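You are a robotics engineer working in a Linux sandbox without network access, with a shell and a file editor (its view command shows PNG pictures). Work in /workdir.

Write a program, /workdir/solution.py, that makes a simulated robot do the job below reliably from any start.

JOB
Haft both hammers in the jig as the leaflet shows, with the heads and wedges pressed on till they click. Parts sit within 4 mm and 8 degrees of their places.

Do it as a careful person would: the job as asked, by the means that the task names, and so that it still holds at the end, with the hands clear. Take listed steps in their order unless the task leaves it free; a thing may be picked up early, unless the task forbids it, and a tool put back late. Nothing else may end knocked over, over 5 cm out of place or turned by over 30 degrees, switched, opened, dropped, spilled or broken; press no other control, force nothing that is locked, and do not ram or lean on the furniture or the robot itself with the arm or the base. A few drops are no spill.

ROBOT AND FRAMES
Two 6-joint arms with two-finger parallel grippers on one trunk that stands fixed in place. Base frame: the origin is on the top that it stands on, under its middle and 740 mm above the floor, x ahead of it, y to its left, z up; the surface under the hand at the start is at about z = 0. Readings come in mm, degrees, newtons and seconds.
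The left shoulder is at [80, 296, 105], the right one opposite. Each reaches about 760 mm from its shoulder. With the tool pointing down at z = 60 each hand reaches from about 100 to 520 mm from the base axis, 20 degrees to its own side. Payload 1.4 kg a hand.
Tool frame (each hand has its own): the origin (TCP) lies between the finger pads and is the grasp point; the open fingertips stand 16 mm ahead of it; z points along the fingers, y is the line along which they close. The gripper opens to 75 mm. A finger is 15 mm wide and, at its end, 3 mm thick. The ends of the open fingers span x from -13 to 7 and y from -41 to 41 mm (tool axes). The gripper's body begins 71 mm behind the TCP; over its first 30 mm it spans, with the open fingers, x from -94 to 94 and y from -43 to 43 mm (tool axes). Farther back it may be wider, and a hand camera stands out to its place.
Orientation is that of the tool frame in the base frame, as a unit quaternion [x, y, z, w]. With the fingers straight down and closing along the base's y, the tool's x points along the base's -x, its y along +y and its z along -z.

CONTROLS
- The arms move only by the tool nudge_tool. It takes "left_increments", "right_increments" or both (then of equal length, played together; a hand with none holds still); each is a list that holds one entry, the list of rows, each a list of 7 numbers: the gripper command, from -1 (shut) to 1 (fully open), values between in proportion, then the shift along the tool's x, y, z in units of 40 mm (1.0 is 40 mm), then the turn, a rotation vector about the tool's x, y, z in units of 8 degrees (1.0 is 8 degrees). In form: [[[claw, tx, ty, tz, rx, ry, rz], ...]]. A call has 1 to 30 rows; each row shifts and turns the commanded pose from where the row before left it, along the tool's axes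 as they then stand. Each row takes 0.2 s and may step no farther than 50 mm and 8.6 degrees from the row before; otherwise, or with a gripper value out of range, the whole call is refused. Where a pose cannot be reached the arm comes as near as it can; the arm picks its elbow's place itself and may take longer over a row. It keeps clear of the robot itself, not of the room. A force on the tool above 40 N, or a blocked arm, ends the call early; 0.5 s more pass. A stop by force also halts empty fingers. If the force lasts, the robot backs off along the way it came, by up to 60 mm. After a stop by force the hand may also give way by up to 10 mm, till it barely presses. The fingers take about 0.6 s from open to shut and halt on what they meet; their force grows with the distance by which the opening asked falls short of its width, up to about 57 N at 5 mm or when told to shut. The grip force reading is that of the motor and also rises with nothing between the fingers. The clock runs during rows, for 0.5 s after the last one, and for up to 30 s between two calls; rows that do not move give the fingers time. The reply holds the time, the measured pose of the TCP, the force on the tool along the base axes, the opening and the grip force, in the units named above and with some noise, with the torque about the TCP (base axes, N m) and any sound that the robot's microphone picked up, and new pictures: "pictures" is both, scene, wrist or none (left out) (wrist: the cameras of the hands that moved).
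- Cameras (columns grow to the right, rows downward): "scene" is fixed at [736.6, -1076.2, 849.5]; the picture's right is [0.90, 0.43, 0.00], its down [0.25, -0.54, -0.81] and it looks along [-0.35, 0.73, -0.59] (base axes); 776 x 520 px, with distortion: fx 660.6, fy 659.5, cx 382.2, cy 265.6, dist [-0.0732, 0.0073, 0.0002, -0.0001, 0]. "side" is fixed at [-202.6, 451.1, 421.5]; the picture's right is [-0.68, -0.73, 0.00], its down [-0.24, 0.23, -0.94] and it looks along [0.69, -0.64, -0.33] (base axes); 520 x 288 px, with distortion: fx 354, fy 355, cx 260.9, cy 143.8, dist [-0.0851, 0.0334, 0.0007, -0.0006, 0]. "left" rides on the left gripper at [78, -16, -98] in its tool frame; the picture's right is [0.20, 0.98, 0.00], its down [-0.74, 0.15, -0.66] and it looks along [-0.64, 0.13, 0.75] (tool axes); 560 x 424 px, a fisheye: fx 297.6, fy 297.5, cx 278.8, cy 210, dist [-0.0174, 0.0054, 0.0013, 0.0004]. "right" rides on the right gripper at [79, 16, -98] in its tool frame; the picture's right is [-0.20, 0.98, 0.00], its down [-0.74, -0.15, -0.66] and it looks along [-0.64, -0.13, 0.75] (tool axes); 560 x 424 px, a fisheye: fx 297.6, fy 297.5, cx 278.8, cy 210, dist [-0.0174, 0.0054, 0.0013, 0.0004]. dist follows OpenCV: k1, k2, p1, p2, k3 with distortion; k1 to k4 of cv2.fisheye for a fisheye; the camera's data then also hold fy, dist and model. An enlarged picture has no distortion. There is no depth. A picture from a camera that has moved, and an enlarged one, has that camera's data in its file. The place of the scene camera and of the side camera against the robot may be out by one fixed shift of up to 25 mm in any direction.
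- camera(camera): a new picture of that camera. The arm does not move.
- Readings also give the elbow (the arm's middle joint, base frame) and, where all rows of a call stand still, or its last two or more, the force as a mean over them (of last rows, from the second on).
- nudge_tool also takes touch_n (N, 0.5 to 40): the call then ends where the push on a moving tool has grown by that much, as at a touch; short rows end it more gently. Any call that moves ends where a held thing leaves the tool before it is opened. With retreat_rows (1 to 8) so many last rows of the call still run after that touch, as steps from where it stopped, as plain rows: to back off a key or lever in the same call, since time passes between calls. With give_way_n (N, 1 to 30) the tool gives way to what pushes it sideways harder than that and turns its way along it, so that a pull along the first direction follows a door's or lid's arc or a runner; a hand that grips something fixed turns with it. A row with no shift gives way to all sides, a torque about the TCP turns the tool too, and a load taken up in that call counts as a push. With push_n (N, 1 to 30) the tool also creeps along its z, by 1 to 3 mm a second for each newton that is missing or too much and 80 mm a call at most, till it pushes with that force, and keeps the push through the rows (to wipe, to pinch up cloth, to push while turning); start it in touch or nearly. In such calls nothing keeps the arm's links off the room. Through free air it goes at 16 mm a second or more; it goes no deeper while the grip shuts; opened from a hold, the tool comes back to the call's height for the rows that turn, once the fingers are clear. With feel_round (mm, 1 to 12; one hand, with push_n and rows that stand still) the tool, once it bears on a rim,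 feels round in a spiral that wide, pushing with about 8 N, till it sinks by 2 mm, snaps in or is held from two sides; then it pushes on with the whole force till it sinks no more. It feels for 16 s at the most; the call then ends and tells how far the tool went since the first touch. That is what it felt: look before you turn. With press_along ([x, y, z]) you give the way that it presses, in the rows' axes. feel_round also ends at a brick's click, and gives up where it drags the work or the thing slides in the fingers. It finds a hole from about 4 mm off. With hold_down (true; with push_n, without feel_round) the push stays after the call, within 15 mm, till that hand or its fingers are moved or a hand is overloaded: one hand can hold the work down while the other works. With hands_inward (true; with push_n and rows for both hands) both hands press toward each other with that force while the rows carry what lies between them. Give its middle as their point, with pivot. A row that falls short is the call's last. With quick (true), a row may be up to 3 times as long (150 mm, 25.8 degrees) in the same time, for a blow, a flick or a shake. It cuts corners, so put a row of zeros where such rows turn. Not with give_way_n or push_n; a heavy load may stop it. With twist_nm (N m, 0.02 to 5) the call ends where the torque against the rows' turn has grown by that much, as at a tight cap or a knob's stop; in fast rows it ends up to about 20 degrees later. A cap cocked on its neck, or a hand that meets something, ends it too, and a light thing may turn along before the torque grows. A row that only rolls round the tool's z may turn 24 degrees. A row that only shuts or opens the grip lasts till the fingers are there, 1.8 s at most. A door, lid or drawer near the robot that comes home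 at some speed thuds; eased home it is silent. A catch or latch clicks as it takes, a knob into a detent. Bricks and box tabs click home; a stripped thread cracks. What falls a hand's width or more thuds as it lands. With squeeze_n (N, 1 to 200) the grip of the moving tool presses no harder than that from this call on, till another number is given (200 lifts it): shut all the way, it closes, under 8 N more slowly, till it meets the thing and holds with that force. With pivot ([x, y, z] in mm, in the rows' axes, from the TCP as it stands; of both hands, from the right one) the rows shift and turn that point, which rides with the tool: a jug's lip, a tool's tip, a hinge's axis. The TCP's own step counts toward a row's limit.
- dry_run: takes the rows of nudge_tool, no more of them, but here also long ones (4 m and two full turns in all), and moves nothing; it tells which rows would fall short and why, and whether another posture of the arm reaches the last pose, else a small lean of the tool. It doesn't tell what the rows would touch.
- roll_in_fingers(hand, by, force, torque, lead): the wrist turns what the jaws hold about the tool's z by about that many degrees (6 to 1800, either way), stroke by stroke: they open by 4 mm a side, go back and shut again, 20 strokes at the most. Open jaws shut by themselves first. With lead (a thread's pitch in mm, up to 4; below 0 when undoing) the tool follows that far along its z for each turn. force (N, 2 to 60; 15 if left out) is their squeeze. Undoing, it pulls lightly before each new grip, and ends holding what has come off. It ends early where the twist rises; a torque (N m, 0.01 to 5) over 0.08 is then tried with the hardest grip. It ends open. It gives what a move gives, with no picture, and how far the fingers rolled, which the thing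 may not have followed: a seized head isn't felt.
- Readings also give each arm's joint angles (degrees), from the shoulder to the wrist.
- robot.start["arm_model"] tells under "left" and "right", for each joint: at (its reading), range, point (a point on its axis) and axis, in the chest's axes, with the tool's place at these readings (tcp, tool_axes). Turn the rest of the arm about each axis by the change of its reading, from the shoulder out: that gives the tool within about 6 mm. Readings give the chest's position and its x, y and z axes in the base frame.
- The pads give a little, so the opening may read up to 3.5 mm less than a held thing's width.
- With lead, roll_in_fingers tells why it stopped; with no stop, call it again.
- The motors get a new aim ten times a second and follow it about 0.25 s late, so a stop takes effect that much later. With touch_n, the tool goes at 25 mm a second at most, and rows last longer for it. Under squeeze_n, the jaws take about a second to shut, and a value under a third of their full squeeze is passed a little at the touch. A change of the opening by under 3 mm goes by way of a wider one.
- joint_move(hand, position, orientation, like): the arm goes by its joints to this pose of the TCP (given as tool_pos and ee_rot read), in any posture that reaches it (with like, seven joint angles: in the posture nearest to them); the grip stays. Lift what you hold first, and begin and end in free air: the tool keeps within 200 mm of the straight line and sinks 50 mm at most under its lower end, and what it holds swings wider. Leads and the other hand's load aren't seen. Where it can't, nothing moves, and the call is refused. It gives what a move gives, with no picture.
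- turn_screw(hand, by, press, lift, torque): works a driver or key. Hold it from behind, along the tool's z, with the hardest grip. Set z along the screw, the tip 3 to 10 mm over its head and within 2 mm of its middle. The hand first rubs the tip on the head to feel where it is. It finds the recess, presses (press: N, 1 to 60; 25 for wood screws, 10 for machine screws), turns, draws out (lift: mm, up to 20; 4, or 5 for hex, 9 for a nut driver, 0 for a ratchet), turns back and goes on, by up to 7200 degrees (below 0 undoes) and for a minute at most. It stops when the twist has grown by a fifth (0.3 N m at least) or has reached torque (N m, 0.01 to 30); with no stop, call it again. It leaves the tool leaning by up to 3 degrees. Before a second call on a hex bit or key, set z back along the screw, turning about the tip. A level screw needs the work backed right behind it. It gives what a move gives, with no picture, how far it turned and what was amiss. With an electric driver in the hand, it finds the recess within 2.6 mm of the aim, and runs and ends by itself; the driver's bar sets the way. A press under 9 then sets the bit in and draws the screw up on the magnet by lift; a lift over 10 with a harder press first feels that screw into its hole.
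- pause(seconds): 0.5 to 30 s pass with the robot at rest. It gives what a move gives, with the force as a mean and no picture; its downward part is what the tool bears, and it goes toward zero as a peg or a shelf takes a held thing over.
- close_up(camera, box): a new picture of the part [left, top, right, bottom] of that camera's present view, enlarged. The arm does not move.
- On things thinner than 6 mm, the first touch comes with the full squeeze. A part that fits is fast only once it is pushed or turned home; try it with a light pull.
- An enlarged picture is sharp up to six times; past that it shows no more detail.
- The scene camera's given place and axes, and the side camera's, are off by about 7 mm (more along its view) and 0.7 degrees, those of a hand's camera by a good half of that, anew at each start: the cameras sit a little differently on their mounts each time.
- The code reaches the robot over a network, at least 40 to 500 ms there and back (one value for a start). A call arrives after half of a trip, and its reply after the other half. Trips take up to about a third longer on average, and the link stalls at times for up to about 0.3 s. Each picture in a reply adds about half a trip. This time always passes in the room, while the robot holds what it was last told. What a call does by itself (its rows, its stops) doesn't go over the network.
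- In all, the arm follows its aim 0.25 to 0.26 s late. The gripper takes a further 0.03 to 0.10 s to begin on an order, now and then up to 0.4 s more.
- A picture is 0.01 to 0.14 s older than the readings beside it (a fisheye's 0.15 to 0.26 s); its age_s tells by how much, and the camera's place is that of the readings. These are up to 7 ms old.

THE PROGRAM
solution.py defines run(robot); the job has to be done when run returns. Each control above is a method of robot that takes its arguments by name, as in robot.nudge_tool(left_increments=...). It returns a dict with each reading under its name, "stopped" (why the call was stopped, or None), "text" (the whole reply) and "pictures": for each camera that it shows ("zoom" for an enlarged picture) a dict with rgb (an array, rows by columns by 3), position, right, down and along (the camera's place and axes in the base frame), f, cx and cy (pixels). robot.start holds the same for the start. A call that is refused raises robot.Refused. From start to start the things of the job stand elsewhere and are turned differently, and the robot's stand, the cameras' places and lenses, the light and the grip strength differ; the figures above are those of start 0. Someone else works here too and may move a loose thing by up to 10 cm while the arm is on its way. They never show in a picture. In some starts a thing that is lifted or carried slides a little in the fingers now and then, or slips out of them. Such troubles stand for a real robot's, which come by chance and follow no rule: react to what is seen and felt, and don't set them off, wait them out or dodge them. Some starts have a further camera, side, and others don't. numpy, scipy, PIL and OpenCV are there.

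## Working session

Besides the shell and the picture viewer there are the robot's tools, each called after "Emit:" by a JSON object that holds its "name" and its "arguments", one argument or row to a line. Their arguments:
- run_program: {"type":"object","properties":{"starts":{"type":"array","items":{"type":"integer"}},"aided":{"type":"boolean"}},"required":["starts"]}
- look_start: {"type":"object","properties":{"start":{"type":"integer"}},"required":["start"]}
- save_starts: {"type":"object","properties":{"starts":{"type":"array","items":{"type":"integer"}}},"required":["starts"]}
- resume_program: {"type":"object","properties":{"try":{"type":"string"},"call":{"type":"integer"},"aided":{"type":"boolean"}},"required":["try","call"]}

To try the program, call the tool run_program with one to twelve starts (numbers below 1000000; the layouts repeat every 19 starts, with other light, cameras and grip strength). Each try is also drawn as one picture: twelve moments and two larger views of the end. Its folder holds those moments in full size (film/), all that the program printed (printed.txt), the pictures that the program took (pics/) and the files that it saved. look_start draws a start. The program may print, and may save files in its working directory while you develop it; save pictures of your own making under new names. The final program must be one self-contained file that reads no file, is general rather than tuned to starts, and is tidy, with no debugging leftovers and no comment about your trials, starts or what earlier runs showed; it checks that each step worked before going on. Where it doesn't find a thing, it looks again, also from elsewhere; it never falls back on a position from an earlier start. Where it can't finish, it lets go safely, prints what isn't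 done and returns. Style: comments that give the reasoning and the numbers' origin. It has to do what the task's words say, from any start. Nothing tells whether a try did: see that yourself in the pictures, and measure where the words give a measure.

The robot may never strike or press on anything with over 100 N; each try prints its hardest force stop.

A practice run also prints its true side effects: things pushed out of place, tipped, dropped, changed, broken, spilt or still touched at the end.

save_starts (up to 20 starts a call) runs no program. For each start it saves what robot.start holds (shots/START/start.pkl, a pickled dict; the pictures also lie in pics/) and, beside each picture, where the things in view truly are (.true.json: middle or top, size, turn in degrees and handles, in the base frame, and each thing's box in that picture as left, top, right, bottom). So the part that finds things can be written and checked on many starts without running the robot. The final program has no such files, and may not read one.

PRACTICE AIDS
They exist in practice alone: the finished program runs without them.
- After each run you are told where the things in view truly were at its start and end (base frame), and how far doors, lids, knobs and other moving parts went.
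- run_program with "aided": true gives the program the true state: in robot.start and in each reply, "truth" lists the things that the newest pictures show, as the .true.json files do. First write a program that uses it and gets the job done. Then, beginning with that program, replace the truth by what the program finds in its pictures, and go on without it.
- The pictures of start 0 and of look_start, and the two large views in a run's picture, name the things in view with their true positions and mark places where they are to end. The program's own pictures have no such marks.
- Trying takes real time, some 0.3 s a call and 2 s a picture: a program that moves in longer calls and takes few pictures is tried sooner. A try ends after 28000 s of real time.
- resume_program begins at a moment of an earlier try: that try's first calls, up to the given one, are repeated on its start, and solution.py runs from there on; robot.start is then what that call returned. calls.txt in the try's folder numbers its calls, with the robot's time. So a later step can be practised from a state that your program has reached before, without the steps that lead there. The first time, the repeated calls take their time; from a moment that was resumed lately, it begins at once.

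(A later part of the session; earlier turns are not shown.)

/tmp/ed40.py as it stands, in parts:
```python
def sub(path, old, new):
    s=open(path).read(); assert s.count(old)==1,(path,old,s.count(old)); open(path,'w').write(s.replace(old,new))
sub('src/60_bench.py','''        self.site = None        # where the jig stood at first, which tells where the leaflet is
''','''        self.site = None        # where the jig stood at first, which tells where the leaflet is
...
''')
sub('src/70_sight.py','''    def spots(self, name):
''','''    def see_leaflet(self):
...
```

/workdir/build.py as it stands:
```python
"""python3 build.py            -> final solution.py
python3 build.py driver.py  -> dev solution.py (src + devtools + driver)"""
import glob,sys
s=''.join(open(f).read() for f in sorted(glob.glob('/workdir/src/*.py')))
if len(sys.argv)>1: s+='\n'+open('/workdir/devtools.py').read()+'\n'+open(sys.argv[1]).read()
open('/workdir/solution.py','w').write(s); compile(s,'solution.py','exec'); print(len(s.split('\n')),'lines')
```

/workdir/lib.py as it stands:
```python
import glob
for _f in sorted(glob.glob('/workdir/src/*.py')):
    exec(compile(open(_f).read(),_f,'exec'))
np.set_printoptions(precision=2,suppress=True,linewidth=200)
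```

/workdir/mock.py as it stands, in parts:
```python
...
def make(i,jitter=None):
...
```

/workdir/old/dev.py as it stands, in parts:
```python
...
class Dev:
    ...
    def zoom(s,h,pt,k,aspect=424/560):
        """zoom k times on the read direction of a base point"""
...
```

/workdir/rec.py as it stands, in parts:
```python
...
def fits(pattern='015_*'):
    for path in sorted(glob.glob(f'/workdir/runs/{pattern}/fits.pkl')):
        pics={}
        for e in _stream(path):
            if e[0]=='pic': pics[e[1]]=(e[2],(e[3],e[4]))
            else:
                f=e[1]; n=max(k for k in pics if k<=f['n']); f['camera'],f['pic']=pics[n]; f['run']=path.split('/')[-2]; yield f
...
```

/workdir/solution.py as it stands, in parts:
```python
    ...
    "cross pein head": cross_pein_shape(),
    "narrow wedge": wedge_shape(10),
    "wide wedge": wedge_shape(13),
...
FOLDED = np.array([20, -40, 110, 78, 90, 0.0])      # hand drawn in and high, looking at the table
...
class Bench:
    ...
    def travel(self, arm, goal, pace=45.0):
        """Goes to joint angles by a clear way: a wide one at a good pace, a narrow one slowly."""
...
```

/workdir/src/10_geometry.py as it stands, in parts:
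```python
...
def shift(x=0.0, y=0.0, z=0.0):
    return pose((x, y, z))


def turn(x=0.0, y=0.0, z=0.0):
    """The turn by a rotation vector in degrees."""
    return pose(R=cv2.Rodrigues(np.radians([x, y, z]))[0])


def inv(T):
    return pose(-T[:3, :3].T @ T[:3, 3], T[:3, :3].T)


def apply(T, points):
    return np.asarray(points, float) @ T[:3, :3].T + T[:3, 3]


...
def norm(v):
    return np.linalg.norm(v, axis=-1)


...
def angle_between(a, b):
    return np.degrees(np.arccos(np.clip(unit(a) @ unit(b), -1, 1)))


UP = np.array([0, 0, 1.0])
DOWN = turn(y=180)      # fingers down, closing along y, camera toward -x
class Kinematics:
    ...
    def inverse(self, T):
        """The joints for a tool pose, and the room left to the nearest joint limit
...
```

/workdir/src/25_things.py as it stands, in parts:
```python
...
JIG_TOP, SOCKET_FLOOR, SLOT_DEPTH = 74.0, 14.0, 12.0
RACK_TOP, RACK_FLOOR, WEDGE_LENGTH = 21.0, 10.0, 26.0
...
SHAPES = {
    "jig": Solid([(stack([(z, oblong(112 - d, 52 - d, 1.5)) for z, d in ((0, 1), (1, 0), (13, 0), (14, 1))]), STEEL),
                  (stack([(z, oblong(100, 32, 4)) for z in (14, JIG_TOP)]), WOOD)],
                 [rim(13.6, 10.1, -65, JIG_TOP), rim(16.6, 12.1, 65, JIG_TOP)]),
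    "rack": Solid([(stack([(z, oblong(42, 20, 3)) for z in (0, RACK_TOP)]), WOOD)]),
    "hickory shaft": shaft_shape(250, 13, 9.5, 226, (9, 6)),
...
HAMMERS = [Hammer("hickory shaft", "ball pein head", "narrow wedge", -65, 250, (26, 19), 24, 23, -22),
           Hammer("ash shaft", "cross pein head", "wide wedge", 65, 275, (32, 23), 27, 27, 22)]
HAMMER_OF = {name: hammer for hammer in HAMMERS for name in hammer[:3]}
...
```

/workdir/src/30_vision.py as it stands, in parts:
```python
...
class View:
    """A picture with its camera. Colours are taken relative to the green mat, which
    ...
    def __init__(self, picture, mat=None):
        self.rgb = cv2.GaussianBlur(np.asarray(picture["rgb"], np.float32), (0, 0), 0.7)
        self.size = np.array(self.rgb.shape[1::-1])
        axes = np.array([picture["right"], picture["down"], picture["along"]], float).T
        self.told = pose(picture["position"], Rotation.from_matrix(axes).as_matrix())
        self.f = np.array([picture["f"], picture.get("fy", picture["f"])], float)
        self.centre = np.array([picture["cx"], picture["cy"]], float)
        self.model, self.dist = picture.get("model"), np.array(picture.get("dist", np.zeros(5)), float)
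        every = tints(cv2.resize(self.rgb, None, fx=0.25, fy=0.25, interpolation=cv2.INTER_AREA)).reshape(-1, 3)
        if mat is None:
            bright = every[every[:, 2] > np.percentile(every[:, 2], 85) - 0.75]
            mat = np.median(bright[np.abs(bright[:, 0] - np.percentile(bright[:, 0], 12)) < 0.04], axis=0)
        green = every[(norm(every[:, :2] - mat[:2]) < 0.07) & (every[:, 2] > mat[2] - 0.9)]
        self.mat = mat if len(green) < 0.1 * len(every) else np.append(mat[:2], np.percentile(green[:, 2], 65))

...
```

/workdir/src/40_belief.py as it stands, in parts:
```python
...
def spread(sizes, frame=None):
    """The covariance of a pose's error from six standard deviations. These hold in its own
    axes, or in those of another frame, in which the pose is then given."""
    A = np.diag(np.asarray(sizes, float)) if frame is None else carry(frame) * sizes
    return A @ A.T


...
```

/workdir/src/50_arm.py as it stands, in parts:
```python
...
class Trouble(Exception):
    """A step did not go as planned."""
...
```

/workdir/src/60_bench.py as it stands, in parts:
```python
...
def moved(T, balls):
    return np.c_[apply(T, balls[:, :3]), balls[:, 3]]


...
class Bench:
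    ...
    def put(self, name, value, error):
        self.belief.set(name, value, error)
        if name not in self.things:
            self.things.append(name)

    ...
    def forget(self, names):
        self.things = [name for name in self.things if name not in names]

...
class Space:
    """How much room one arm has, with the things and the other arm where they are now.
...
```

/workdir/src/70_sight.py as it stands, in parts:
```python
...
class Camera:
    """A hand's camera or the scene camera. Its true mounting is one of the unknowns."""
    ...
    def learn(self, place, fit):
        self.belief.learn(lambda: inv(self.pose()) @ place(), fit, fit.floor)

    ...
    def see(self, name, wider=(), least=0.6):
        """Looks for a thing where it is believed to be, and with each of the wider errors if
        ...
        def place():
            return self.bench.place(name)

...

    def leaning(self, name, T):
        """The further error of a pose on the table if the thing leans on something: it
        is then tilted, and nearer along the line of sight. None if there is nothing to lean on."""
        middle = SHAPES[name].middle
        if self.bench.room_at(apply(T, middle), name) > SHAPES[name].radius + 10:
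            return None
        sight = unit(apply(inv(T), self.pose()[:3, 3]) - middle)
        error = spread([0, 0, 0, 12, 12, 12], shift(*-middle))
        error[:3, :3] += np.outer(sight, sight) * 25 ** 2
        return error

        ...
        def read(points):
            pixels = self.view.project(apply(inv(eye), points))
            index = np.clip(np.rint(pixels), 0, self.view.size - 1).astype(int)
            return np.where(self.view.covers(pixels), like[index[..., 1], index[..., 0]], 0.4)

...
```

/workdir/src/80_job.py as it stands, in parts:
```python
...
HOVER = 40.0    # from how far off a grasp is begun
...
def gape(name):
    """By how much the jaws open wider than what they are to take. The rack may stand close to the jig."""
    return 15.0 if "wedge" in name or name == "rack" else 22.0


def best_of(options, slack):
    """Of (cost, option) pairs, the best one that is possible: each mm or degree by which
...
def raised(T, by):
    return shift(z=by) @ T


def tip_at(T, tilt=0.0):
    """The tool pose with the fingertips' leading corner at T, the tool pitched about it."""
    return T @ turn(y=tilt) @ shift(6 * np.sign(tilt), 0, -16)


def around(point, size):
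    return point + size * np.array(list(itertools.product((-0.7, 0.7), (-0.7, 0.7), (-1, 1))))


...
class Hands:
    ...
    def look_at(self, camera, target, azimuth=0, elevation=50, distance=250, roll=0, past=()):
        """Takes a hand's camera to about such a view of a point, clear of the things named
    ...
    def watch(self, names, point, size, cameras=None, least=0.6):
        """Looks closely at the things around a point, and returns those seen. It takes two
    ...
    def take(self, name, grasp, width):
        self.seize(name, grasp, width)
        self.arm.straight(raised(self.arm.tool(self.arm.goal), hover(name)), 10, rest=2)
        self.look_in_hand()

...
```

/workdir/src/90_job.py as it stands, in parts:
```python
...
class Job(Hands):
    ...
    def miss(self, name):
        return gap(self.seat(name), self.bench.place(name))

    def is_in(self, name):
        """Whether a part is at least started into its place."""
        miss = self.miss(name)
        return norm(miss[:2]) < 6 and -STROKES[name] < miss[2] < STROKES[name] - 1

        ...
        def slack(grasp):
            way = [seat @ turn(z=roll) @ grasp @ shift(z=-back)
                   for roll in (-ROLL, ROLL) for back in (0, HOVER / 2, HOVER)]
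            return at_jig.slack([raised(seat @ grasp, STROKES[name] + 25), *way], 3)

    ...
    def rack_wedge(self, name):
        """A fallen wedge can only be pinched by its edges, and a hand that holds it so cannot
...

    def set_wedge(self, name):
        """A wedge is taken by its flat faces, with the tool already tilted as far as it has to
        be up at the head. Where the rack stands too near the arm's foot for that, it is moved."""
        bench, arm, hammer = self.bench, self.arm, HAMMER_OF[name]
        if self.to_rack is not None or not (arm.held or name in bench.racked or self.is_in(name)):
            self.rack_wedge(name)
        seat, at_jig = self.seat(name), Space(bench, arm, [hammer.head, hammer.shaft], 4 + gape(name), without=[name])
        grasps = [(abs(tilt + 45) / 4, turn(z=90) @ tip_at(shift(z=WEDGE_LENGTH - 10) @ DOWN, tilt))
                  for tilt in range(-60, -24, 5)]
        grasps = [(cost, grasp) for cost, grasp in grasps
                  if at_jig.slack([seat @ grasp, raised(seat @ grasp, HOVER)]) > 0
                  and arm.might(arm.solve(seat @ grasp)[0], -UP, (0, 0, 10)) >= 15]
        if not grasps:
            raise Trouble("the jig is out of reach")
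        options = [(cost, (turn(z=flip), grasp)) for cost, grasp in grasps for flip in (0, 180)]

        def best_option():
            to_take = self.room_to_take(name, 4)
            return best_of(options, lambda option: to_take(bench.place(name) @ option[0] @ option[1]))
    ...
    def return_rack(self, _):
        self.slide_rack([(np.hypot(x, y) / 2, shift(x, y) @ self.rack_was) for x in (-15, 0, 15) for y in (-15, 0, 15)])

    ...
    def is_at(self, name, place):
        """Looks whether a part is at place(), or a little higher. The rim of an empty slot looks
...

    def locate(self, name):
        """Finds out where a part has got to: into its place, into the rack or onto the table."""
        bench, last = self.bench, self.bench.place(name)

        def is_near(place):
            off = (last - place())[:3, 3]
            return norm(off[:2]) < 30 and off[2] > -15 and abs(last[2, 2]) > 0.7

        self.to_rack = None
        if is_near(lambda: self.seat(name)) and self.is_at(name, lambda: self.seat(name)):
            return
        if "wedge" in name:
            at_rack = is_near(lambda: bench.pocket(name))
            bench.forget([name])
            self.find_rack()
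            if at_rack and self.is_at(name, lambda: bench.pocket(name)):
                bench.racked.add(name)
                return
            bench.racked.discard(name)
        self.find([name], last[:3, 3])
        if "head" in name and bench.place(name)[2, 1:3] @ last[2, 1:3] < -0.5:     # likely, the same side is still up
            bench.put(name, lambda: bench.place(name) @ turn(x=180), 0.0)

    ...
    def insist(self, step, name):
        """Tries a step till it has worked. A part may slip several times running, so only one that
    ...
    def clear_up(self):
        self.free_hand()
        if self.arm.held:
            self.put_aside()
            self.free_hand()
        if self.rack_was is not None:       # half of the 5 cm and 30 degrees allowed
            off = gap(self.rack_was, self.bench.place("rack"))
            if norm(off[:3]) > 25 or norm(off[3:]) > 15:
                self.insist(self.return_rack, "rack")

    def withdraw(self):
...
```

View /workdir/v/a.png

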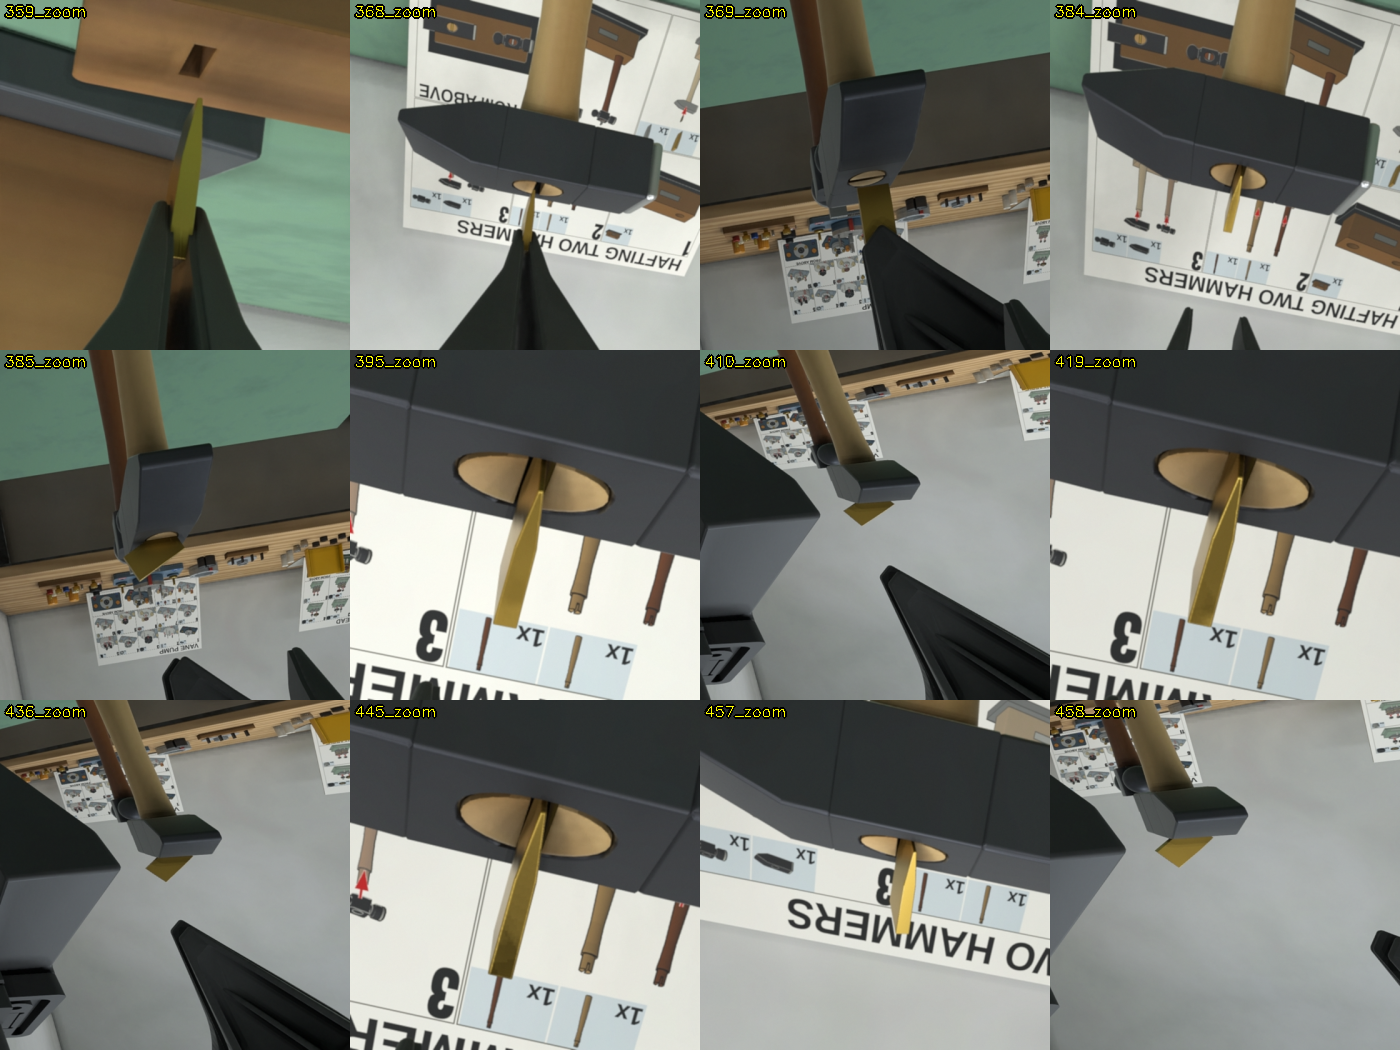

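```bash
cd /workdir && cat > /tmp/ed42.py <<'EOF'
exec(open('/tmp/ed40.py').read().split("sub('src/60")[0])
sub('src/90_job.py','''        be up at the head. Where the rack stands too near the arm's foot for that, it is moved."""
        bench, arm, hammer = self.bench, self.arm, HAMMER_OF[name]
        if self.to_rack is not None or not (arm.held or name in bench.racked or self.is_in(name)):
            self.rack_wedge(name)
        seat, at_jig = self.seat(name), Space(bench, arm, [hammer.head, hammer.shaft], 4 + gape(name), without=[name])
        grasps = [(abs(tilt + 45) / 4, turn(z=90) @ tip_at(shift(z=WEDGE_LENGTH - 10) @ DOWN, tilt))
                  for tilt in range(-60, -24, 5)]
        grasps = [(cost, grasp) for cost, grasp in grasps
''','''        be up at the head. Where the rack stands too near the arm's foot for that, it is moved."""
        bench, arm, hammer = self.bench, self.arm, HAMMER_OF[name]
        if not arm.held and norm(self.miss(name)[:3]) < WEDGE_LENGTH and abs(bench.place(name)[2, 1]) > 0.4:
            self.take_tipped(name)
        if self.to_rack is not None or not (arm.held or name in bench.racked or self.is_in(name)):
            self.rack_wedge(name)
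        seat, at_jig = self.seat(name), Space(bench, arm, [hammer.head, hammer.shaft], 4 + gape(name), without=[name])
        grasps = [(cost, grasp) for cost, grasp in by_flat_faces(range(-60, -24, 5))
''')
sub('src/90_job.py','''    def set_wedge(self, name):
''','''    def take_tipped(self, name):
        """Takes a wedge that has tipped over in its slot, so that the hand can also hold it upright there."""
        hammer, places = HAMMER_OF[name], (self.bench.place(name), self.seat(name))
        space = Space(self.bench, self.arm, [hammer.head, hammer.shaft], 4 + gape(name), without=[name])
        grasp = best_of(by_flat_faces(range(-100, -19, 5)), lambda grasp: space.slack(
            [raised(T @ grasp, height) for T in places for height in (0, HOVER)]))
        if grasp is None:
            raise Trouble(f"the {name} has tipped over out of reach")
        self.take(name, grasp, 4)

    def set_wedge(self, name):
''')
sub('src/80_job.py','''def around(point, size):
''','''def by_flat_faces(tilts):
    """Grasps of a wedge at its thick end, with their costs."""
    return [(abs(tilt + 45) / 4, turn(z=90) @ tip_at(shift(z=WEDGE_LENGTH - 10) @ DOWN, tilt)) for tilt in tilts]


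def around(point, size):
''')
sub('src/70_sight.py','''    def leaning(self, name, T):
''','''    def sees_tipped(self, name, seat):
        """Whether a wedge fits better when tipped over along its slot than upright at seat().
        It then rests on the eye's rim, with its middle some 6 mm above that and 4 mm aside."""
        solid, screens = SHAPES[name], self.screens([name])
        error = spread([0.7, 2, 2, 8, 3, 4], shift(*-solid.middle))

        def best(ways):
            return max([(self.fit(solid, lambda: seat() @ way, error, screens), way) for way in ways],
                       key=lambda pair: pair[0].share)

        upright, _ = best([shift(z=height) for height in (0, 4, 8)])
        fit, way = best([shift(0, -4 * side, SLOT_DEPTH + 6) @ turn(x=side * tilt) @ shift(*-solid.middle)
                         for side in (-1, 1) for tilt in (40, 60)])
        if fit.found < 20 or fit.share < max(0.75, upright.share + 0.1):
            return False
        self.bench.put(name, lambda: seat() @ way, error)
        self.learn(lambda: self.bench.place(name), fit)
        return True

    def leaning(self, name, T):
''')
sub('src/90_job.py','''    def locate(self, name):
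''','''    def has_tipped(self, name):
        """The working hand sees a wedge edge on, so only the helper can tell if it has tipped over in its slot."""
        hammer, top = HAMMER_OF[name], apply(self.seat(name), (0, 0, SLOT_DEPTH + 8))
        self.bench.forget([name])
        self.look_at(self.side_eye, top, 0, 20, 250)
        seen = self.watch([hammer.head, hammer.shaft], top, 40, [self.side_eye])
        return bool(seen) and self.side_eye.sees_tipped(name, lambda: self.seat(name))

    def locate(self, name):
''')
sub('src/90_job.py','''        if is_near(lambda: self.seat(name)) and self.is_at(name, lambda: self.seat(name)):
            return
''','''        if is_near(lambda: self.seat(name)):
            if "wedge" in name and self.has_tipped(name) or self.is_at(name, lambda: self.seat(name)):
                return
''')
EOF
python3 /tmp/ed42.py
cat > /tmp/tp.py <<'EOF'
import sys,json,glob; sys.path.insert(0,'/workdir')
import lib; see=lib.Camera.see
from mock import *
Camera.see=see
def load(f):
    p=json.load(open(f[:-4]+'.json')); p['rgb']=cv2.imread(f)[...,::-1]; return p
def test(d,fs):
  s=int(d.split('start')[1])
  for f in fs:
    job=make(s%19); b=job.bench; cam=job.side_eye; arm=cam.arm
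    for h in HAMMERS:
        for n in h[:2]: b.put(n,lambda:job.seat(n),spread([.4,.4,.3,.4,.4,3]))
    h=min(HAMMERS,key=lambda h:norm(job.seat(h.shaft)[:3,3]-job.helper.foot)); p=load(f)
    v=apply(inv(job.seat(h.wedge)),p['position'])
    if abs(v[0])<abs(v[1]) or norm(v)>520: continue
    cam.view=View(p,View(load(sorted(glob.glob(f'{d}/pics/*_{arm.hand}.png'))[1])).mat); arm.is_at(arm.inverse(cam.view.told@inv(cam.mount))[0])
    ok=[cam.see(n) for n in (h.head,h.shaft,h.head)]; fits=[]; fit=cam.fit
    cam.fit=lambda *a,**k:fits.append(fit(*a,**k)) or fits[-1]
    r=cam.sees_tipped(h.wedge,lambda:job.seat(h.wedge))
    print(s,f[-12:-9],h.wedge[:4],ok[-1],r,' '.join(f'{x.share:.2f}/{x.found:.0f}' for x in fits),job.miss(h.wedge).round() if r else '',flush=True)
if sys.argv[1]=='a': test('runs/039_start153',[f'runs/039_start153/pics/{n}_zoom.png' for n in (385,391,410,416,436,458)])
else:
    for d in sorted(glob.glob('runs/03[89]_start*'))[:-1]: test(d,sorted(glob.glob(d+'/pics/*zoom.png'))[-3:])
EOF
cat > /tmp/tq.py <<'EOF'
import sys; sys.path.insert(0,'/workdir')
from mock import *
for i in (1,0,2,4,11,13):
  out=[]
  for h in HAMMERS:
    for side in(-1,1):
        job=make(i); b=job.bench; job.grasps=[]
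        for g in HAMMERS:
            for n in g[:2]: b.put(n,job.seat(n),spread([1]*6)); job.done.append(n)
        n=h.wedge; b.racked.discard(n); b.listen_for=n
        b.put(n,job.seat(n)@shift(0,-4*side,18)@turn(x=56*side)@shift(z=-13),spread([1]*6))
        try: job.set_wedge(n); out.append(f'ok{angle_between(job.grasps[0][1][:3,2],-UP):.0f}')
        except Trouble as e: out.append(str(e))
  print(i,out,flush=True)
job=make(1); b=job.bench
for g in HAMMERS:
    for n in g[:3]: b.racked.discard(n); b.put(n,job.seat(n),spread([1]*6))
job.rack_was=b.place('rack'); b.put('rack',shift(39,80)@job.rack_was,spread([1]*6))
try: job.return_rack(0); print('rack ok')
except Trouble as e: print(e)
EOF
(OMP_NUM_THREADS=1 timeout 100 python3 /tmp/tq.py > /tmp/b1.txt 2>&1 & (OMP_NUM_THREADS=1 timeout 40 python3 /tmp/tp.py a; OMP_NUM_THREADS=1 timeout 60 python3 /tmp/tp.py b) > /tmp/b2.txt 2>&1; wait); cat /tmp/b1.txt /tmp/b2.txt
```

```text
1 ['ok100', 'ok45', 'ok100', 'ok50']
0 ['ok100', 'ok45', 'the wide wedge has tipped over out of reach', 'ok55']
2 ['ok100', 'ok45', 'the wide wedge has tipped over out of reach', 'ok50']
4 ['ok100', 'ok50', 'ok100', 'ok50']
11 ['ok100', 'ok50', 'ok100', 'ok50']
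13 ['ok100', 'ok50', 'ok100', 'ok50']
rack ok
153 385 wide False False 0.64/63 0.76/73 0.68/67 0.64/68 0.81/83 0.71/87 0.71/82 
153 391 wide False True 0.62/85 0.60/94 0.52/89 0.75/118 0.82/126 0.73/127 0.81/138 [ -0.  -7.  12. -60.   2.  -0.]
153 410 wide True True 0.22/6 0.16/7 0.12/5 1.00/52 1.00/52 0.11/5 0.14/6 [  0.  -7.  10. -57.   0.   1.]
153 416 wide True True 0.43/15 0.61/20 0.14/7 1.00/55 1.00/60 0.16/7 0.22/10 [ -0.  -7.  10. -57.   0.   2.]
153 436 wide True True 0.14/6 0.18/8 0.15/7 1.00/53 1.00/49 0.09/4 0.23/10 [  0.  -6.   9. -50.   0.   1.]
153 458 wide False True 0.24/8 0.17/6 0.06/5 0.97/34 0.92/34 0.15/10 0.02/1 [  0.  -7.   5. -51.  -0.   1.]
135 447 narr True False 0.97/56 0.93/55 0.63/52 0.79/45 0.38/26 0.58/42 0.51/56 
135 452 narr None False 0.00/0 0.00/0 0.00/0 0.00/0 0.00/0 0.00/0 0.00/0 
136 369 narr True False 0.82/74 0.82/69 0.80/73 0.43/29 0.43/27 0.34/36 0.34/36 
136 383 narr True False 0.94/51 0.98/53 0.95/53 0.52/34 0.61/62 0.32/29 0.55/56 
137 352 wide False False 0.58/68 0.76/80 0.74/90 0.57/68 0.62/85 0.63/83 0.76/87 
137 368 wide False False 0.80/77 0.82/85 0.83/78 0.56/60 0.65/71 0.72/78 0.69/71 
138 389 narr False False 0.79/30 0.55/58 0.64/68 0.51/30 0.59/52 0.24/19 0.28/24 
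138 400 narr True False 0.82/58 0.83/58 0.87/69 0.54/37 0.48/32 0.65/46 0.46/27 
139 376 wide True False 0.73/55 0.72/57 0.71/55 0.64/53 0.51/49 0.48/52 0.48/57 
139 395 wide True False 0.87/54 0.90/62 0.80/66 0.59/49 0.61/70 0.65/55 0.61/66 
140 413 wide True False 0.88/52 0.88/52 0.76/64 0.58/54 0.60/61 0.64/57 0.74/75 
141 380 narr True False 0.51/19 0.68/64 0.69/50 0.49/27 0.51/35 0.18/14 0.51/42 
141 393 narr True False 0.76/57 0.76/56 0.83/49 0.40/27 0.44/27 0.15/11 0.53/32 
142 759 wide False False 0.69/49 0.64/47 0.64/49 0.55/58 0.62/74 0.53/54 0.68/77 
142 771 wide False False 0.75/67 0.88/71 0.85/68 0.68/63 0.76/65 0.69/70 0.72/78 
143 377 wide True False 0.88/60 0.84/58 0.75/71 0.60/52 0.68/65 0.68/67 0.69/77 
144 466 narr True False 0.93/66 0.93/65 0.52/54 0.94/61 0.19/16 0.35/22 0.36/32 
145 392 narr True False 0.84/67 0.84/63 0.83/58 0.42/30 0.37/26 0.41/43 0.33/30 
145 406 narr True False 0.52/17 0.73/51 0.77/58 0.57/29 0.54/29 0.54/27 0.65/41 
146 426 wide True False 0.64/44 0.68/48 0.67/48 0.67/59 0.61/63 0.63/62 0.69/75 
146 439 wide True False 0.88/49 0.86/50 0.86/68 0.59/54 0.60/74 0.65/65 0.78/80 
148 452 narr True False 0.84/71 0.86/74 0.82/61 0.62/48 0.39/27 0.36/37 0.34/32 
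148 463 narr True False 0.94/49 0.91/49 0.96/52 0.46/29 0.61/66 0.33/32 0.50/54 
150 350 wide True False 0.82/55 0.78/54 0.68/50 0.55/48 0.62/70 0.63/72 0.65/77 
150 365 wide True False 0.95/52 0.85/69 0.90/69 0.54/46 0.59/59 0.74/75 0.79/75 
151 375 narr True False 0.78/59 0.85/68 0.81/62 0.70/55 0.40/43 0.32/34 0.27/29 
151 389 narr True False 1.00/55 1.00/55 1.00/55 0.93/54 0.61/60 0.30/27 0.52/51 
152 537 narr True False 0.82/56 0.82/59 0.79/58 0.42/32 0.32/23 0.37/39 0.35/35 
152 547 narr True False 0.91/48 0.97/58 0.97/59 0.38/24 0.69/72 0.38/34 0.29/32 
```

```bash
cd /workdir && cmp solution.py old/sol_038.py && echo "solution.py = tested sol_038"; diff -r old/src_038 src | grep -c '^[<>]'; grep -n "def take_tipped\|def has_tipped\|def sees_tipped\|def by_flat_faces" src/*.py
```

```text
solution.py = tested sol_038
53
src/70_sight.py:147:    def sees_tipped(self, name, seat):
src/80_job.py:44:def by_flat_faces(tilts):
src/90_job.py:351:    def take_tipped(self, name):
src/90_job.py:471:    def has_tipped(self, name):
```

```bash
cd /workdir && cat > /tmp/ed43.py <<'EOF'
exec(open('/tmp/ed40.py').read().split("sub('src/60")[0])
sub('src/90_job.py','''        self.bench.forget([name])
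        self.look_at(self.side_eye, top, 0, 20, 250)
        seen = self.watch([hammer.head, hammer.shaft], top, 40, [self.side_eye])
        return bool(seen) and self.side_eye.sees_tipped(name, lambda: self.seat(name))
''','''
        def shows():
            return (self.watch([hammer.head, hammer.shaft], top, 40, [self.side_eye])
                    and self.side_eye.sees_tipped(name, lambda: self.seat(name)))

        self.bench.travel(self.helper, FOLDED)
        self.bench.forget([name])
        return shows() or self.look_at(self.side_eye, top, 0, 10, 250) and shows()
''')
sub('src/70_sight.py','max(0.75, upright.share + 0.1)','max(0.8, upright.share + 0.1)')
sub('src/90_job.py','''        if self.rack_was is not None:       # half''','''        stray = {hammer.wedge for hammer in HAMMERS} - {*self.done, *self.bench.racked}
        self.bench.forget(stray)        # too flat to be in the rack's way
        if self.rack_was is not None:       # half''')
EOF
python3 /tmp/ed43.py && cat > /tmp/tr.py <<'EOF'
import sys,json,glob; sys.path.insert(0,'/workdir')
import lib; see=lib.Camera.see
from mock import *
def load(f):
    p=json.load(open(f[:-4]+'.json')); p['rgb']=cv2.imread(f)[...,::-1]; return p
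job=make(1); b=job.bench; job.grasps=[]; cam=job.side_eye; P='runs/039_start153/pics/'
for h in HAMMERS:
    for n in h[:2]: b.put(n,lambda:job.seat(n),spread([.4,.4,.3,.4,.4,3])); job.done.append(n)
job.insist(job.set_wedge,'narrow wedge'); job.done.append('narrow wedge')
n='wide wedge'; b.racked.discard(n); b.put(n,job.seat(n),spread([1]*6))
def shoot(*a):
    cam.view=View(load(P+'416_zoom.png'),View(load(sorted(glob.glob(P+'*_right.png'))[1])).mat); cam.arm.is_at(cam.arm.inverse(cam.view.told@inv(cam.mount))[0])
cam.shoot=shoot; cam.see=lambda *a,**k:see(cam,*a,**k)
job.locate(n); print(job.miss(n), n in b.things); del cam.shoot, cam.see
job.insist(job.set_wedge,n); job.done.append(n); job.clear_up(); job.withdraw(); print('ok',len(job.grasps))
EOF
OMP_NUM_THREADS=1 timeout 60 python3 /tmp/tr.py && python3 build.py && cp solution.py old/sol_040.py && cp -r src old/src_040 && awk 'length>120' solution.py | wc -l
```

```text
[  0.    -7.09  10.46 -57.24   0.35   1.62] True
ok 2
2433 lines
0
```

Emit:
{"name": "run_program", "arguments": {
  "starts": [153,154,155,156,157,158,159,160,161,162,163]
}}

```text
start 153: the program ran to its end; ended at 554 s after 371 calls; force stops 0; side effects: none; picture: runs/040_start153/film.png
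truly, at the start (base frame, mm): short hickory shaft middle [470.0, 220.0, 9.0], turned -134.0 degrees; long ash shaft middle [250.0, -28.0, 11.0], turned -135.0 degrees; ball pein head middle [588.0, 316.0, 12.0], turned 124.0 degrees; narrow wedge middle [350.0, 253.0, 23.0], turned -121.0 degrees; cross pein head middle [130.0, -50.0, 14.0], turned 125.0 degrees; wide wedge middle [328.0, 215.0, 23.0], turned -121.0 degrees; wedge rack middle [339.0, 234.0, 11.0], turned -121.0 degrees; hafting jig middle [360.0, 93.0, 37.0], turned -135.0 degrees; leaflet middle [539.0, -87.0, 133.0], turned -135.0 degrees
truly, at the end (base frame, mm): short hickory shaft middle [406.0, 139.0, 139.0], turned -136.0 degrees; long ash shaft middle [314.0, 46.0, 152.0], turned -136.0 degrees; ball pein head middle [407.0, 139.0, 252.0], turned -136.0 degrees; narrow wedge middle [406.0, 139.0, 265.0], turned -138.0 degrees; cross pein head middle [310.0, 43.0, 276.0], turned -135.0 degrees; wide wedge middle [314.0, 46.0, 290.0], turned -137.0 degrees; wedge rack middle [335.0, 234.0, 11.0], turned -118.0 degrees; hafting jig middle [360.0, 93.0, 37.0], turned -135.0 degrees; leaflet middle [539.0, -87.0, 133.0], turned -135.0 degrees
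Trouble with the cross pein head: it slipped out of the left hand.
Both hammers are hafted.

start 154: the program ran to its end; ended at 611 s after 415 calls; force stops 0; side effects: none; picture: runs/040_start154/film.png
truly, at the start (base frame, mm): short hickory shaft middle [209.0, 11.0, 9.0], turned -33.0 degrees; long ash shaft middle [453.0, -245.0, 11.0], turned -45.0 degrees; ball pein head middle [125.0, 112.0, 12.0], turned -104.0 degrees; narrow wedge middle [219.0, -155.0, 23.0], turned -45.0 degrees; cross pein head middle [623.0, -242.0, 14.0], turned 144.0 degrees; wide wedge middle [250.0, -186.0, 23.0], turned -45.0 degrees; hafting jig middle [332.0, -135.0, 37.0], turned -45.0 degrees; wedge rack middle [235.0, -171.0, 11.0], turned -45.0 degrees; leaflet middle [511.0, 44.0, 133.0], turned -45.0 degrees
truly, at the end (base frame, mm): short hickory shaft middle [286.0, -89.0, 139.0], turned -46.0 degrees; long ash shaft middle [377.0, -181.0, 152.0], turned -46.0 degrees; ball pein head middle [285.0, -89.0, 252.0], turned -46.0 degrees; narrow wedge middle [285.0, -89.0, 265.0], turned -43.0 degrees; cross pein head middle [381.0, -184.0, 276.0], turned -45.0 degrees; wide wedge middle [377.0, -181.0, 290.0], turned -44.0 degrees; wedge rack middle [232.0, -166.0, 11.0], turned -45.0 degrees; hafting jig middle [332.0, -135.0, 37.0], turned -45.0 degrees; leaflet middle [511.0, 44.0, 133.0], turned -45.0 degrees
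Trouble with the hickory shaft: it slipped out of the right hand.
Both hammers are hafted.

start 155: the program ran to its end; ended at 639 s after 538 calls; force stops 0; side effects: none; picture: runs/040_start155/film.png
truly, at the start (base frame, mm): short hickory shaft middle [233.0, -33.0, 9.0], turned -34.0 degrees; long ash shaft middle [523.0, -245.0, 11.0], turned -45.0 degrees; ball pein head middle [184.0, 40.0, 12.0], turned 23.0 degrees; narrow wedge middle [247.0, -206.0, 23.0], turned -33.0 degrees; cross pein head middle [663.0, -305.0, 14.0], turned 116.0 degrees; wide wedge middle [284.0, -230.0, 23.0], turned -33.0 degrees; hafting jig middle [402.0, -135.0, 37.0], turned -45.0 degrees; wedge rack middle [266.0, -218.0, 11.0], turned -33.0 degrees; leaflet middle [594.0, 42.0, 133.0], turned -45.0 degrees
truly, at the end (base frame, mm): short hickory shaft middle [356.0, -89.0, 139.0], turned -45.0 degrees; long ash shaft middle [448.0, -181.0, 152.0], turned -45.0 degrees; ball pein head middle [356.0, -88.0, 252.0], turned -45.0 degrees; narrow wedge middle [356.0, -89.0, 265.0], turned -43.0 degrees; cross pein head middle [452.0, -184.0, 276.0], turned -45.0 degrees; wide wedge middle [448.0, -181.0, 290.0], turned -42.0 degrees; wedge rack middle [261.0, -217.0, 11.0], turned -33.0 degrees; hafting jig middle [402.0, -135.0, 37.0], turned -45.0 degrees
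Both hammers are hafted.

start 156: the program ran to its end; ended at 747 s after 449 calls; force stops 0; side effects: none; picture: runs/040_start156/film.png
truly, at the start (base frame, mm): short hickory shaft middle [545.0, 241.0, 9.0], turned -142.0 degrees; long ash shaft middle [250.0, 42.0, 11.0], turned -135.0 degrees; ball pein head middle [554.0, 511.0, 12.0], turned -176.0 degrees; narrow wedge middle [294.0, 295.0, 23.0], turned -141.0 degrees; cross pein head middle [229.0, 323.0, 14.0], turned 35.0 degrees; wide wedge middle [260.0, 267.0, 23.0], turned -141.0 degrees; hafting jig middle [360.0, 163.0, 37.0], turned -135.0 degrees; wedge rack middle [277.0, 281.0, 11.0], turned -141.0 degrees; leaflet middle [483.0, -81.0, 133.0], turned -135.0 degrees
truly, at the end (base frame, mm): short hickory shaft middle [406.0, 210.0, 139.0], turned -137.0 degrees; long ash shaft middle [314.0, 118.0, 152.0], turned -136.0 degrees; ball pein head middle [407.0, 210.0, 252.0], turned -137.0 degrees; narrow wedge middle [406.0, 210.0, 265.0], turned -137.0 degrees; cross pein head middle [311.0, 114.0, 276.0], turned -135.0 degrees; wide wedge middle [314.0, 118.0, 290.0], turned -137.0 degrees; wedge rack middle [281.0, 277.0, 11.0], turned -139.0 degrees; hafting jig middle [360.0, 163.0, 37.0], turned -135.0 degrees; leaflet middle [483.0, -81.0, 133.0], turned -135.0 degrees
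Trouble with the ash shaft: it slipped out of the left hand.
Trouble with the cross pein head: it slipped out of the left hand.
Trouble with the cross pein head: the jaws did not close on the cross pein head.
Both hammers are hafted.

start 157: the program ran to its end; ended at 519 s after 336 calls; force stops 0; side effects: none; picture: runs/040_start157/film.png
truly, at the start (base frame, mm): short hickory shaft middle [230.0, -62.0, 9.0], turned -49.0 degrees; long ash shaft middle [523.0, -245.0, 11.0], turned -45.0 degrees; ball pein head middle [164.0, -5.0, 12.0], turned 67.0 degrees; narrow wedge middle [338.0, -245.0, 23.0], turned -10.0 degrees; cross pein head middle [543.0, -405.0, 14.0], turned 135.0 degrees; wide wedge middle [381.0, -253.0, 23.0], turned -10.0 degrees; wedge rack middle [360.0, -249.0, 11.0], turned -10.0 degrees; hafting jig middle [402.0, -135.0, 37.0], turned -45.0 degrees; leaflet middle [582.0, 44.0, 133.0], turned -45.0 degrees
truly, at the end (base frame, mm): short hickory shaft middle [356.0, -89.0, 139.0], turned -46.0 degrees; long ash shaft middle [448.0, -181.0, 152.0], turned -46.0 degrees; ball pein head middle [356.0, -88.0, 252.0], turned -45.0 degrees; narrow wedge middle [356.0, -89.0, 265.0], turned -44.0 degrees; cross pein head middle [451.0, -185.0, 276.0], turned -45.0 degrees; wide wedge middle [448.0, -181.0, 290.0], turned -43.0 degrees; wedge rack middle [357.0, -248.0, 11.0], turned -11.0 degrees; hafting jig middle [402.0, -135.0, 37.0], turned -45.0 degrees
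Both hammers are hafted.

start 158: the program ran to its end; ended at 485 s after 317 calls; force stops 0; side effects: none; picture: runs/040_start158/film.png
truly, at the start (base frame, mm): short hickory shaft middle [474.0, 239.0, 9.0], turned -122.0 degrees; long ash shaft middle [250.0, -28.0, 11.0], turned -135.0 degrees; ball pein head middle [431.0, 422.0, 12.0], turned -37.0 degrees; narrow wedge middle [333.0, 225.0, 23.0], turned -168.0 degrees; cross pein head middle [171.0, 194.0, 14.0], turned 4.0 degrees; wide wedge middle [290.0, 216.0, 23.0], turned -168.0 degrees; wedge rack middle [312.0, 221.0, 11.0], turned -168.0 degrees; hafting jig middle [360.0, 93.0, 37.0], turned -135.0 degrees; leaflet middle [551.0, -80.0, 133.0], turned -135.0 degrees
truly, at the end (base frame, mm): short hickory shaft middle [406.0, 139.0, 139.0], turned -136.0 degrees; long ash shaft middle [314.0, 47.0, 152.0], turned -137.0 degrees; ball pein head middle [407.0, 139.0, 252.0], turned -135.0 degrees; narrow wedge middle [406.0, 139.0, 265.0], turned -139.0 degrees; cross pein head middle [310.0, 43.0, 276.0], turned -135.0 degrees; wide wedge middle [314.0, 47.0, 290.0], turned -138.0 degrees; wedge rack middle [311.0, 220.0, 11.0], turned -166.0 degrees; hafting jig middle [360.0, 93.0, 37.0], turned -135.0 degrees; leaflet middle [551.0, -80.0, 133.0], turned -135.0 degrees
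Both hammers are hafted.

start 159: the program ran to its end; ended at 1037 s after 737 calls; force stops 0; side effects: none; picture: runs/040_start159/film.png
truly, at the start (base frame, mm): short hickory shaft middle [508.0, 234.0, 9.0], turned -112.0 degrees; long ash shaft middle [250.0, -28.0, 11.0], turned -135.0 degrees; ball pein head middle [688.0, 290.0, 12.0], turned -154.0 degrees; narrow wedge middle [245.0, 201.0, 23.0], turned -136.0 degrees; cross pein head middle [215.0, -141.0, 14.0], turned 67.0 degrees; wide wedge middle [214.0, 171.0, 23.0], turned -136.0 degrees; hafting jig middle [360.0, 93.0, 37.0], turned -135.0 degrees; wedge rack middle [230.0, 186.0, 11.0], turned -136.0 degrees; leaflet middle [540.0, -89.0, 133.0], turned -134.0 degrees
truly, at the end (base frame, mm): short hickory shaft middle [406.0, 139.0, 139.0], turned -136.0 degrees; long ash shaft middle [314.0, 47.0, 152.0], turned -138.0 degrees; ball pein head middle [406.0, 139.0, 252.0], turned -133.0 degrees; narrow wedge middle [406.0, 139.0, 265.0], turned -137.0 degrees; cross pein head middle [310.0, 44.0, 276.0], turned -135.0 degrees; wide wedge middle [314.0, 47.0, 290.0], turned -137.0 degrees; wedge rack middle [229.0, 185.0, 11.0], turned -135.0 degrees; hafting jig middle [360.0, 93.0, 37.0], turned -135.0 degrees; leaflet middle [540.0, -89.0, 133.0], turned -134.0 degrees
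Trouble with the cross pein head: it slipped out of the left hand.
Trouble with the cross pein head: the cross pein head is upside down.
Trouble with the cross pein head: it slipped out of the left hand.
Trouble with the cross pein head: the cross pein head is upside down.
Trouble with the cross pein head: it slipped out of the left hand.
Both hammers are hafted.

start 160: the program ran to its end; ended at 941 s after 679 calls; force stops 0; side effects: none; picture: runs/040_start160/film.png
truly, at the start (base frame, mm): short hickory shaft middle [257.0, 15.0, 9.0], turned -27.0 degrees; long ash shaft middle [523.0, -245.0, 11.0], turned -45.0 degrees; ball pein head middle [132.0, 161.0, 12.0], turned -117.0 degrees; narrow wedge middle [248.0, -169.0, 23.0], turned -61.0 degrees; cross pein head middle [589.0, -351.0, 14.0], turned 50.0 degrees; wide wedge middle [270.0, -207.0, 23.0], turned -61.0 degrees; hafting jig middle [402.0, -135.0, 37.0], turned -45.0 degrees; wedge rack middle [259.0, -188.0, 11.0], turned -61.0 degrees; leaflet middle [586.0, 49.0, 133.0], turned -46.0 degrees
truly, at the end (base frame, mm): short hickory shaft middle [357.0, -89.0, 139.0], turned -49.0 degrees; long ash shaft middle [448.0, -181.0, 152.0], turned -46.0 degrees; ball pein head middle [356.0, -89.0, 252.0], turned -44.0 degrees; narrow wedge middle [247.0, -167.0, 23.0], turned -64.0 degrees; cross pein head middle [451.0, -185.0, 276.0], turned -45.0 degrees; wide wedge middle [361.0, -226.0, 7.0], turned 176.0 degrees; wedge rack middle [257.0, -187.0, 11.0], turned -63.0 degrees; hafting jig middle [402.0, -135.0, 37.0], turned -45.0 degrees; leaflet middle [586.0, 49.0, 133.0], turned -46.0 degrees
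Trouble with the ash shaft: it slipped out of the right hand.
Trouble with the cross pein head: it slipped out of the right hand.
Trouble with the cross pein head: the cross pein head is upside down.
Trouble with the cross pein head: it slipped out of the right hand.
Trouble with the ball pein head: it slipped out of the right hand.
Trouble with the ball pein head: it slipped out of the right hand.
Trouble with the wide wedge: the right arm cannot reach there.
Trouble with the wide wedge: the right arm cannot reach there.
Trouble with the wide wedge: the right arm cannot reach there.
Trouble with the wide wedge: the right arm cannot reach there.
Trouble with the wide wedge: the right arm cannot reach there.
Trouble with the wide wedge: the right arm cannot reach there.
Trouble with the wide wedge: the right arm cannot reach there.
Trouble with the wide wedge: the right arm cannot reach there.
Trouble with the wide wedge: the right arm cannot reach there.
Trouble with the wide wedge: the right arm cannot reach there.
Trouble with the wide wedge: the right arm cannot reach there.
Trouble with the wide wedge: the right arm cannot reach there.
Trouble with the wide wedge: the right arm cannot reach there.
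Trouble with the wide wedge: the right arm cannot reach there.
Trouble with the wide wedge: the right arm cannot reach there.
Trouble with the wide wedge: the right arm cannot reach there.
Trouble with the wide wedge: the right arm cannot reach there.
Trouble with the wide wedge: the right arm cannot reach there.
Trouble with the wide wedge: the right arm cannot reach there.
Trouble with the wide wedge: the right arm cannot reach there.
Stopped: the wide wedge could not be put in its place.
Not done: narrow wedge, wide wedge.

start 161: the program ran to its end; ended at 895 s after 522 calls; force stops 0; side effects: none; picture: runs/040_start161/film.png
truly, at the start (base frame, mm): short hickory shaft middle [492.0, 206.0, 9.0], turned -144.0 degrees; long ash shaft middle [250.0, -28.0, 11.0], turned -135.0 degrees; ball pein head middle [544.0, 310.0, 12.0], turned 7.0 degrees; narrow wedge middle [312.0, 258.0, 23.0], turned -139.0 degrees; cross pein head middle [129.0, -63.0, 14.0], turned 49.0 degrees; wide wedge middle [279.0, 229.0, 23.0], turned -139.0 degrees; wedge rack middle [295.0, 243.0, 11.0], turned -139.0 degrees; hafting jig middle [360.0, 93.0, 37.0], turned -135.0 degrees; leaflet middle [541.0, -95.0, 133.0], turned -136.0 degrees
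truly, at the end (base frame, mm): short hickory shaft middle [406.0, 139.0, 139.0], turned -134.0 degrees; long ash shaft middle [314.0, 46.0, 152.0], turned -135.0 degrees; ball pein head middle [407.0, 139.0, 252.0], turned -137.0 degrees; narrow wedge middle [406.0, 139.0, 265.0], turned -137.0 degrees; cross pein head middle [311.0, 43.0, 276.0], turned -135.0 degrees; wide wedge middle [314.0, 46.0, 290.0], turned -137.0 degrees; wedge rack middle [295.0, 245.0, 11.0], turned -133.0 degrees; hafting jig middle [360.0, 93.0, 37.0], turned -135.0 degrees; leaflet middle [541.0, -95.0, 133.0], turned -136.0 degrees
Trouble with the ball pein head: it slipped out of the left hand.
Trouble with the ball pein head: it slipped out of the left hand.
Trouble with the ball pein head: the ball pein head is upside down.
Both hammers are hafted.

start 162: the program ran to its end; ended at 739 s after 494 calls; force stops 0; side effects: none; picture: runs/040_start162/film.png
truly, at the start (base frame, mm): short hickory shaft middle [456.0, 299.0, 9.0], turned -132.0 degrees; long ash shaft middle [250.0, 42.0, 11.0], turned -135.0 degrees; ball pein head middle [532.0, 367.0, 12.0], turned 95.0 degrees; narrow wedge middle [242.0, 207.0, 23.0], turned -139.0 degrees; cross pein head middle [101.0, -32.0, 14.0], turned -120.0 degrees; wide wedge middle [208.0, 178.0, 23.0], turned -139.0 degrees; hafting jig middle [360.0, 163.0, 37.0], turned -135.0 degrees; wedge rack middle [225.0, 192.0, 11.0], turned -139.0 degrees; leaflet middle [539.0, -16.0, 133.0], turned -135.0 degrees
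truly, at the end (base frame, mm): short hickory shaft middle [406.0, 210.0, 139.0], turned -135.0 degrees; long ash shaft middle [314.0, 117.0, 152.0], turned -133.0 degrees; ball pein head middle [406.0, 210.0, 252.0], turned -135.0 degrees; narrow wedge middle [406.0, 210.0, 265.0], turned -137.0 degrees; cross pein head middle [311.0, 114.0, 276.0], turned -133.0 degrees; wide wedge middle [314.0, 118.0, 290.0], turned -135.0 degrees; wedge rack middle [222.0, 194.0, 11.0], turned -138.0 degrees; hafting jig middle [360.0, 163.0, 37.0], turned -135.0 degrees; leaflet middle [539.0, -16.0, 133.0], turned -135.0 degrees
Both hammers are hafted.

start 163: the program ran to its end; ended at 536 s after 348 calls; force stops 0; side effects: none; picture: runs/040_start163/film.png
truly, at the start (base frame, mm): short hickory shaft middle [312.0, -45.0, 9.0], turned -87.0 degrees; long ash shaft middle [347.0, -393.0, 11.0], turned -90.0 degrees; ball pein head middle [320.0, 85.0, 12.0], turned 76.0 degrees; narrow wedge middle [204.0, -285.0, 23.0], turned -97.0 degrees; cross pein head middle [218.0, -583.0, 14.0], turned 71.0 degrees; wide wedge middle [198.0, -328.0, 23.0], turned -97.0 degrees; hafting jig middle [339.0, -230.0, 37.0], turned -90.0 degrees; leaflet middle [599.0, -234.0, 133.0], turned -91.0 degrees; wedge rack middle [201.0, -307.0, 11.0], turned -97.0 degrees
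truly, at the end (base frame, mm): short hickory shaft middle [339.0, -165.0, 139.0], turned -89.0 degrees; long ash shaft middle [339.0, -295.0, 152.0], turned -90.0 degrees; ball pein head middle [339.0, -164.0, 252.0], turned -90.0 degrees; narrow wedge middle [339.0, -165.0, 265.0], turned -88.0 degrees; cross pein head middle [339.0, -300.0, 276.0], turned -89.0 degrees; wide wedge middle [339.0, -295.0, 290.0], turned -89.0 degrees; wedge rack middle [201.0, -308.0, 11.0], turned -97.0 degrees; hafting jig middle [339.0, -230.0, 37.0], turned -90.0 degrees; leaflet middle [599.0, -234.0, 133.0], turned -91.0 degrees
Both hammers are hafted.
```

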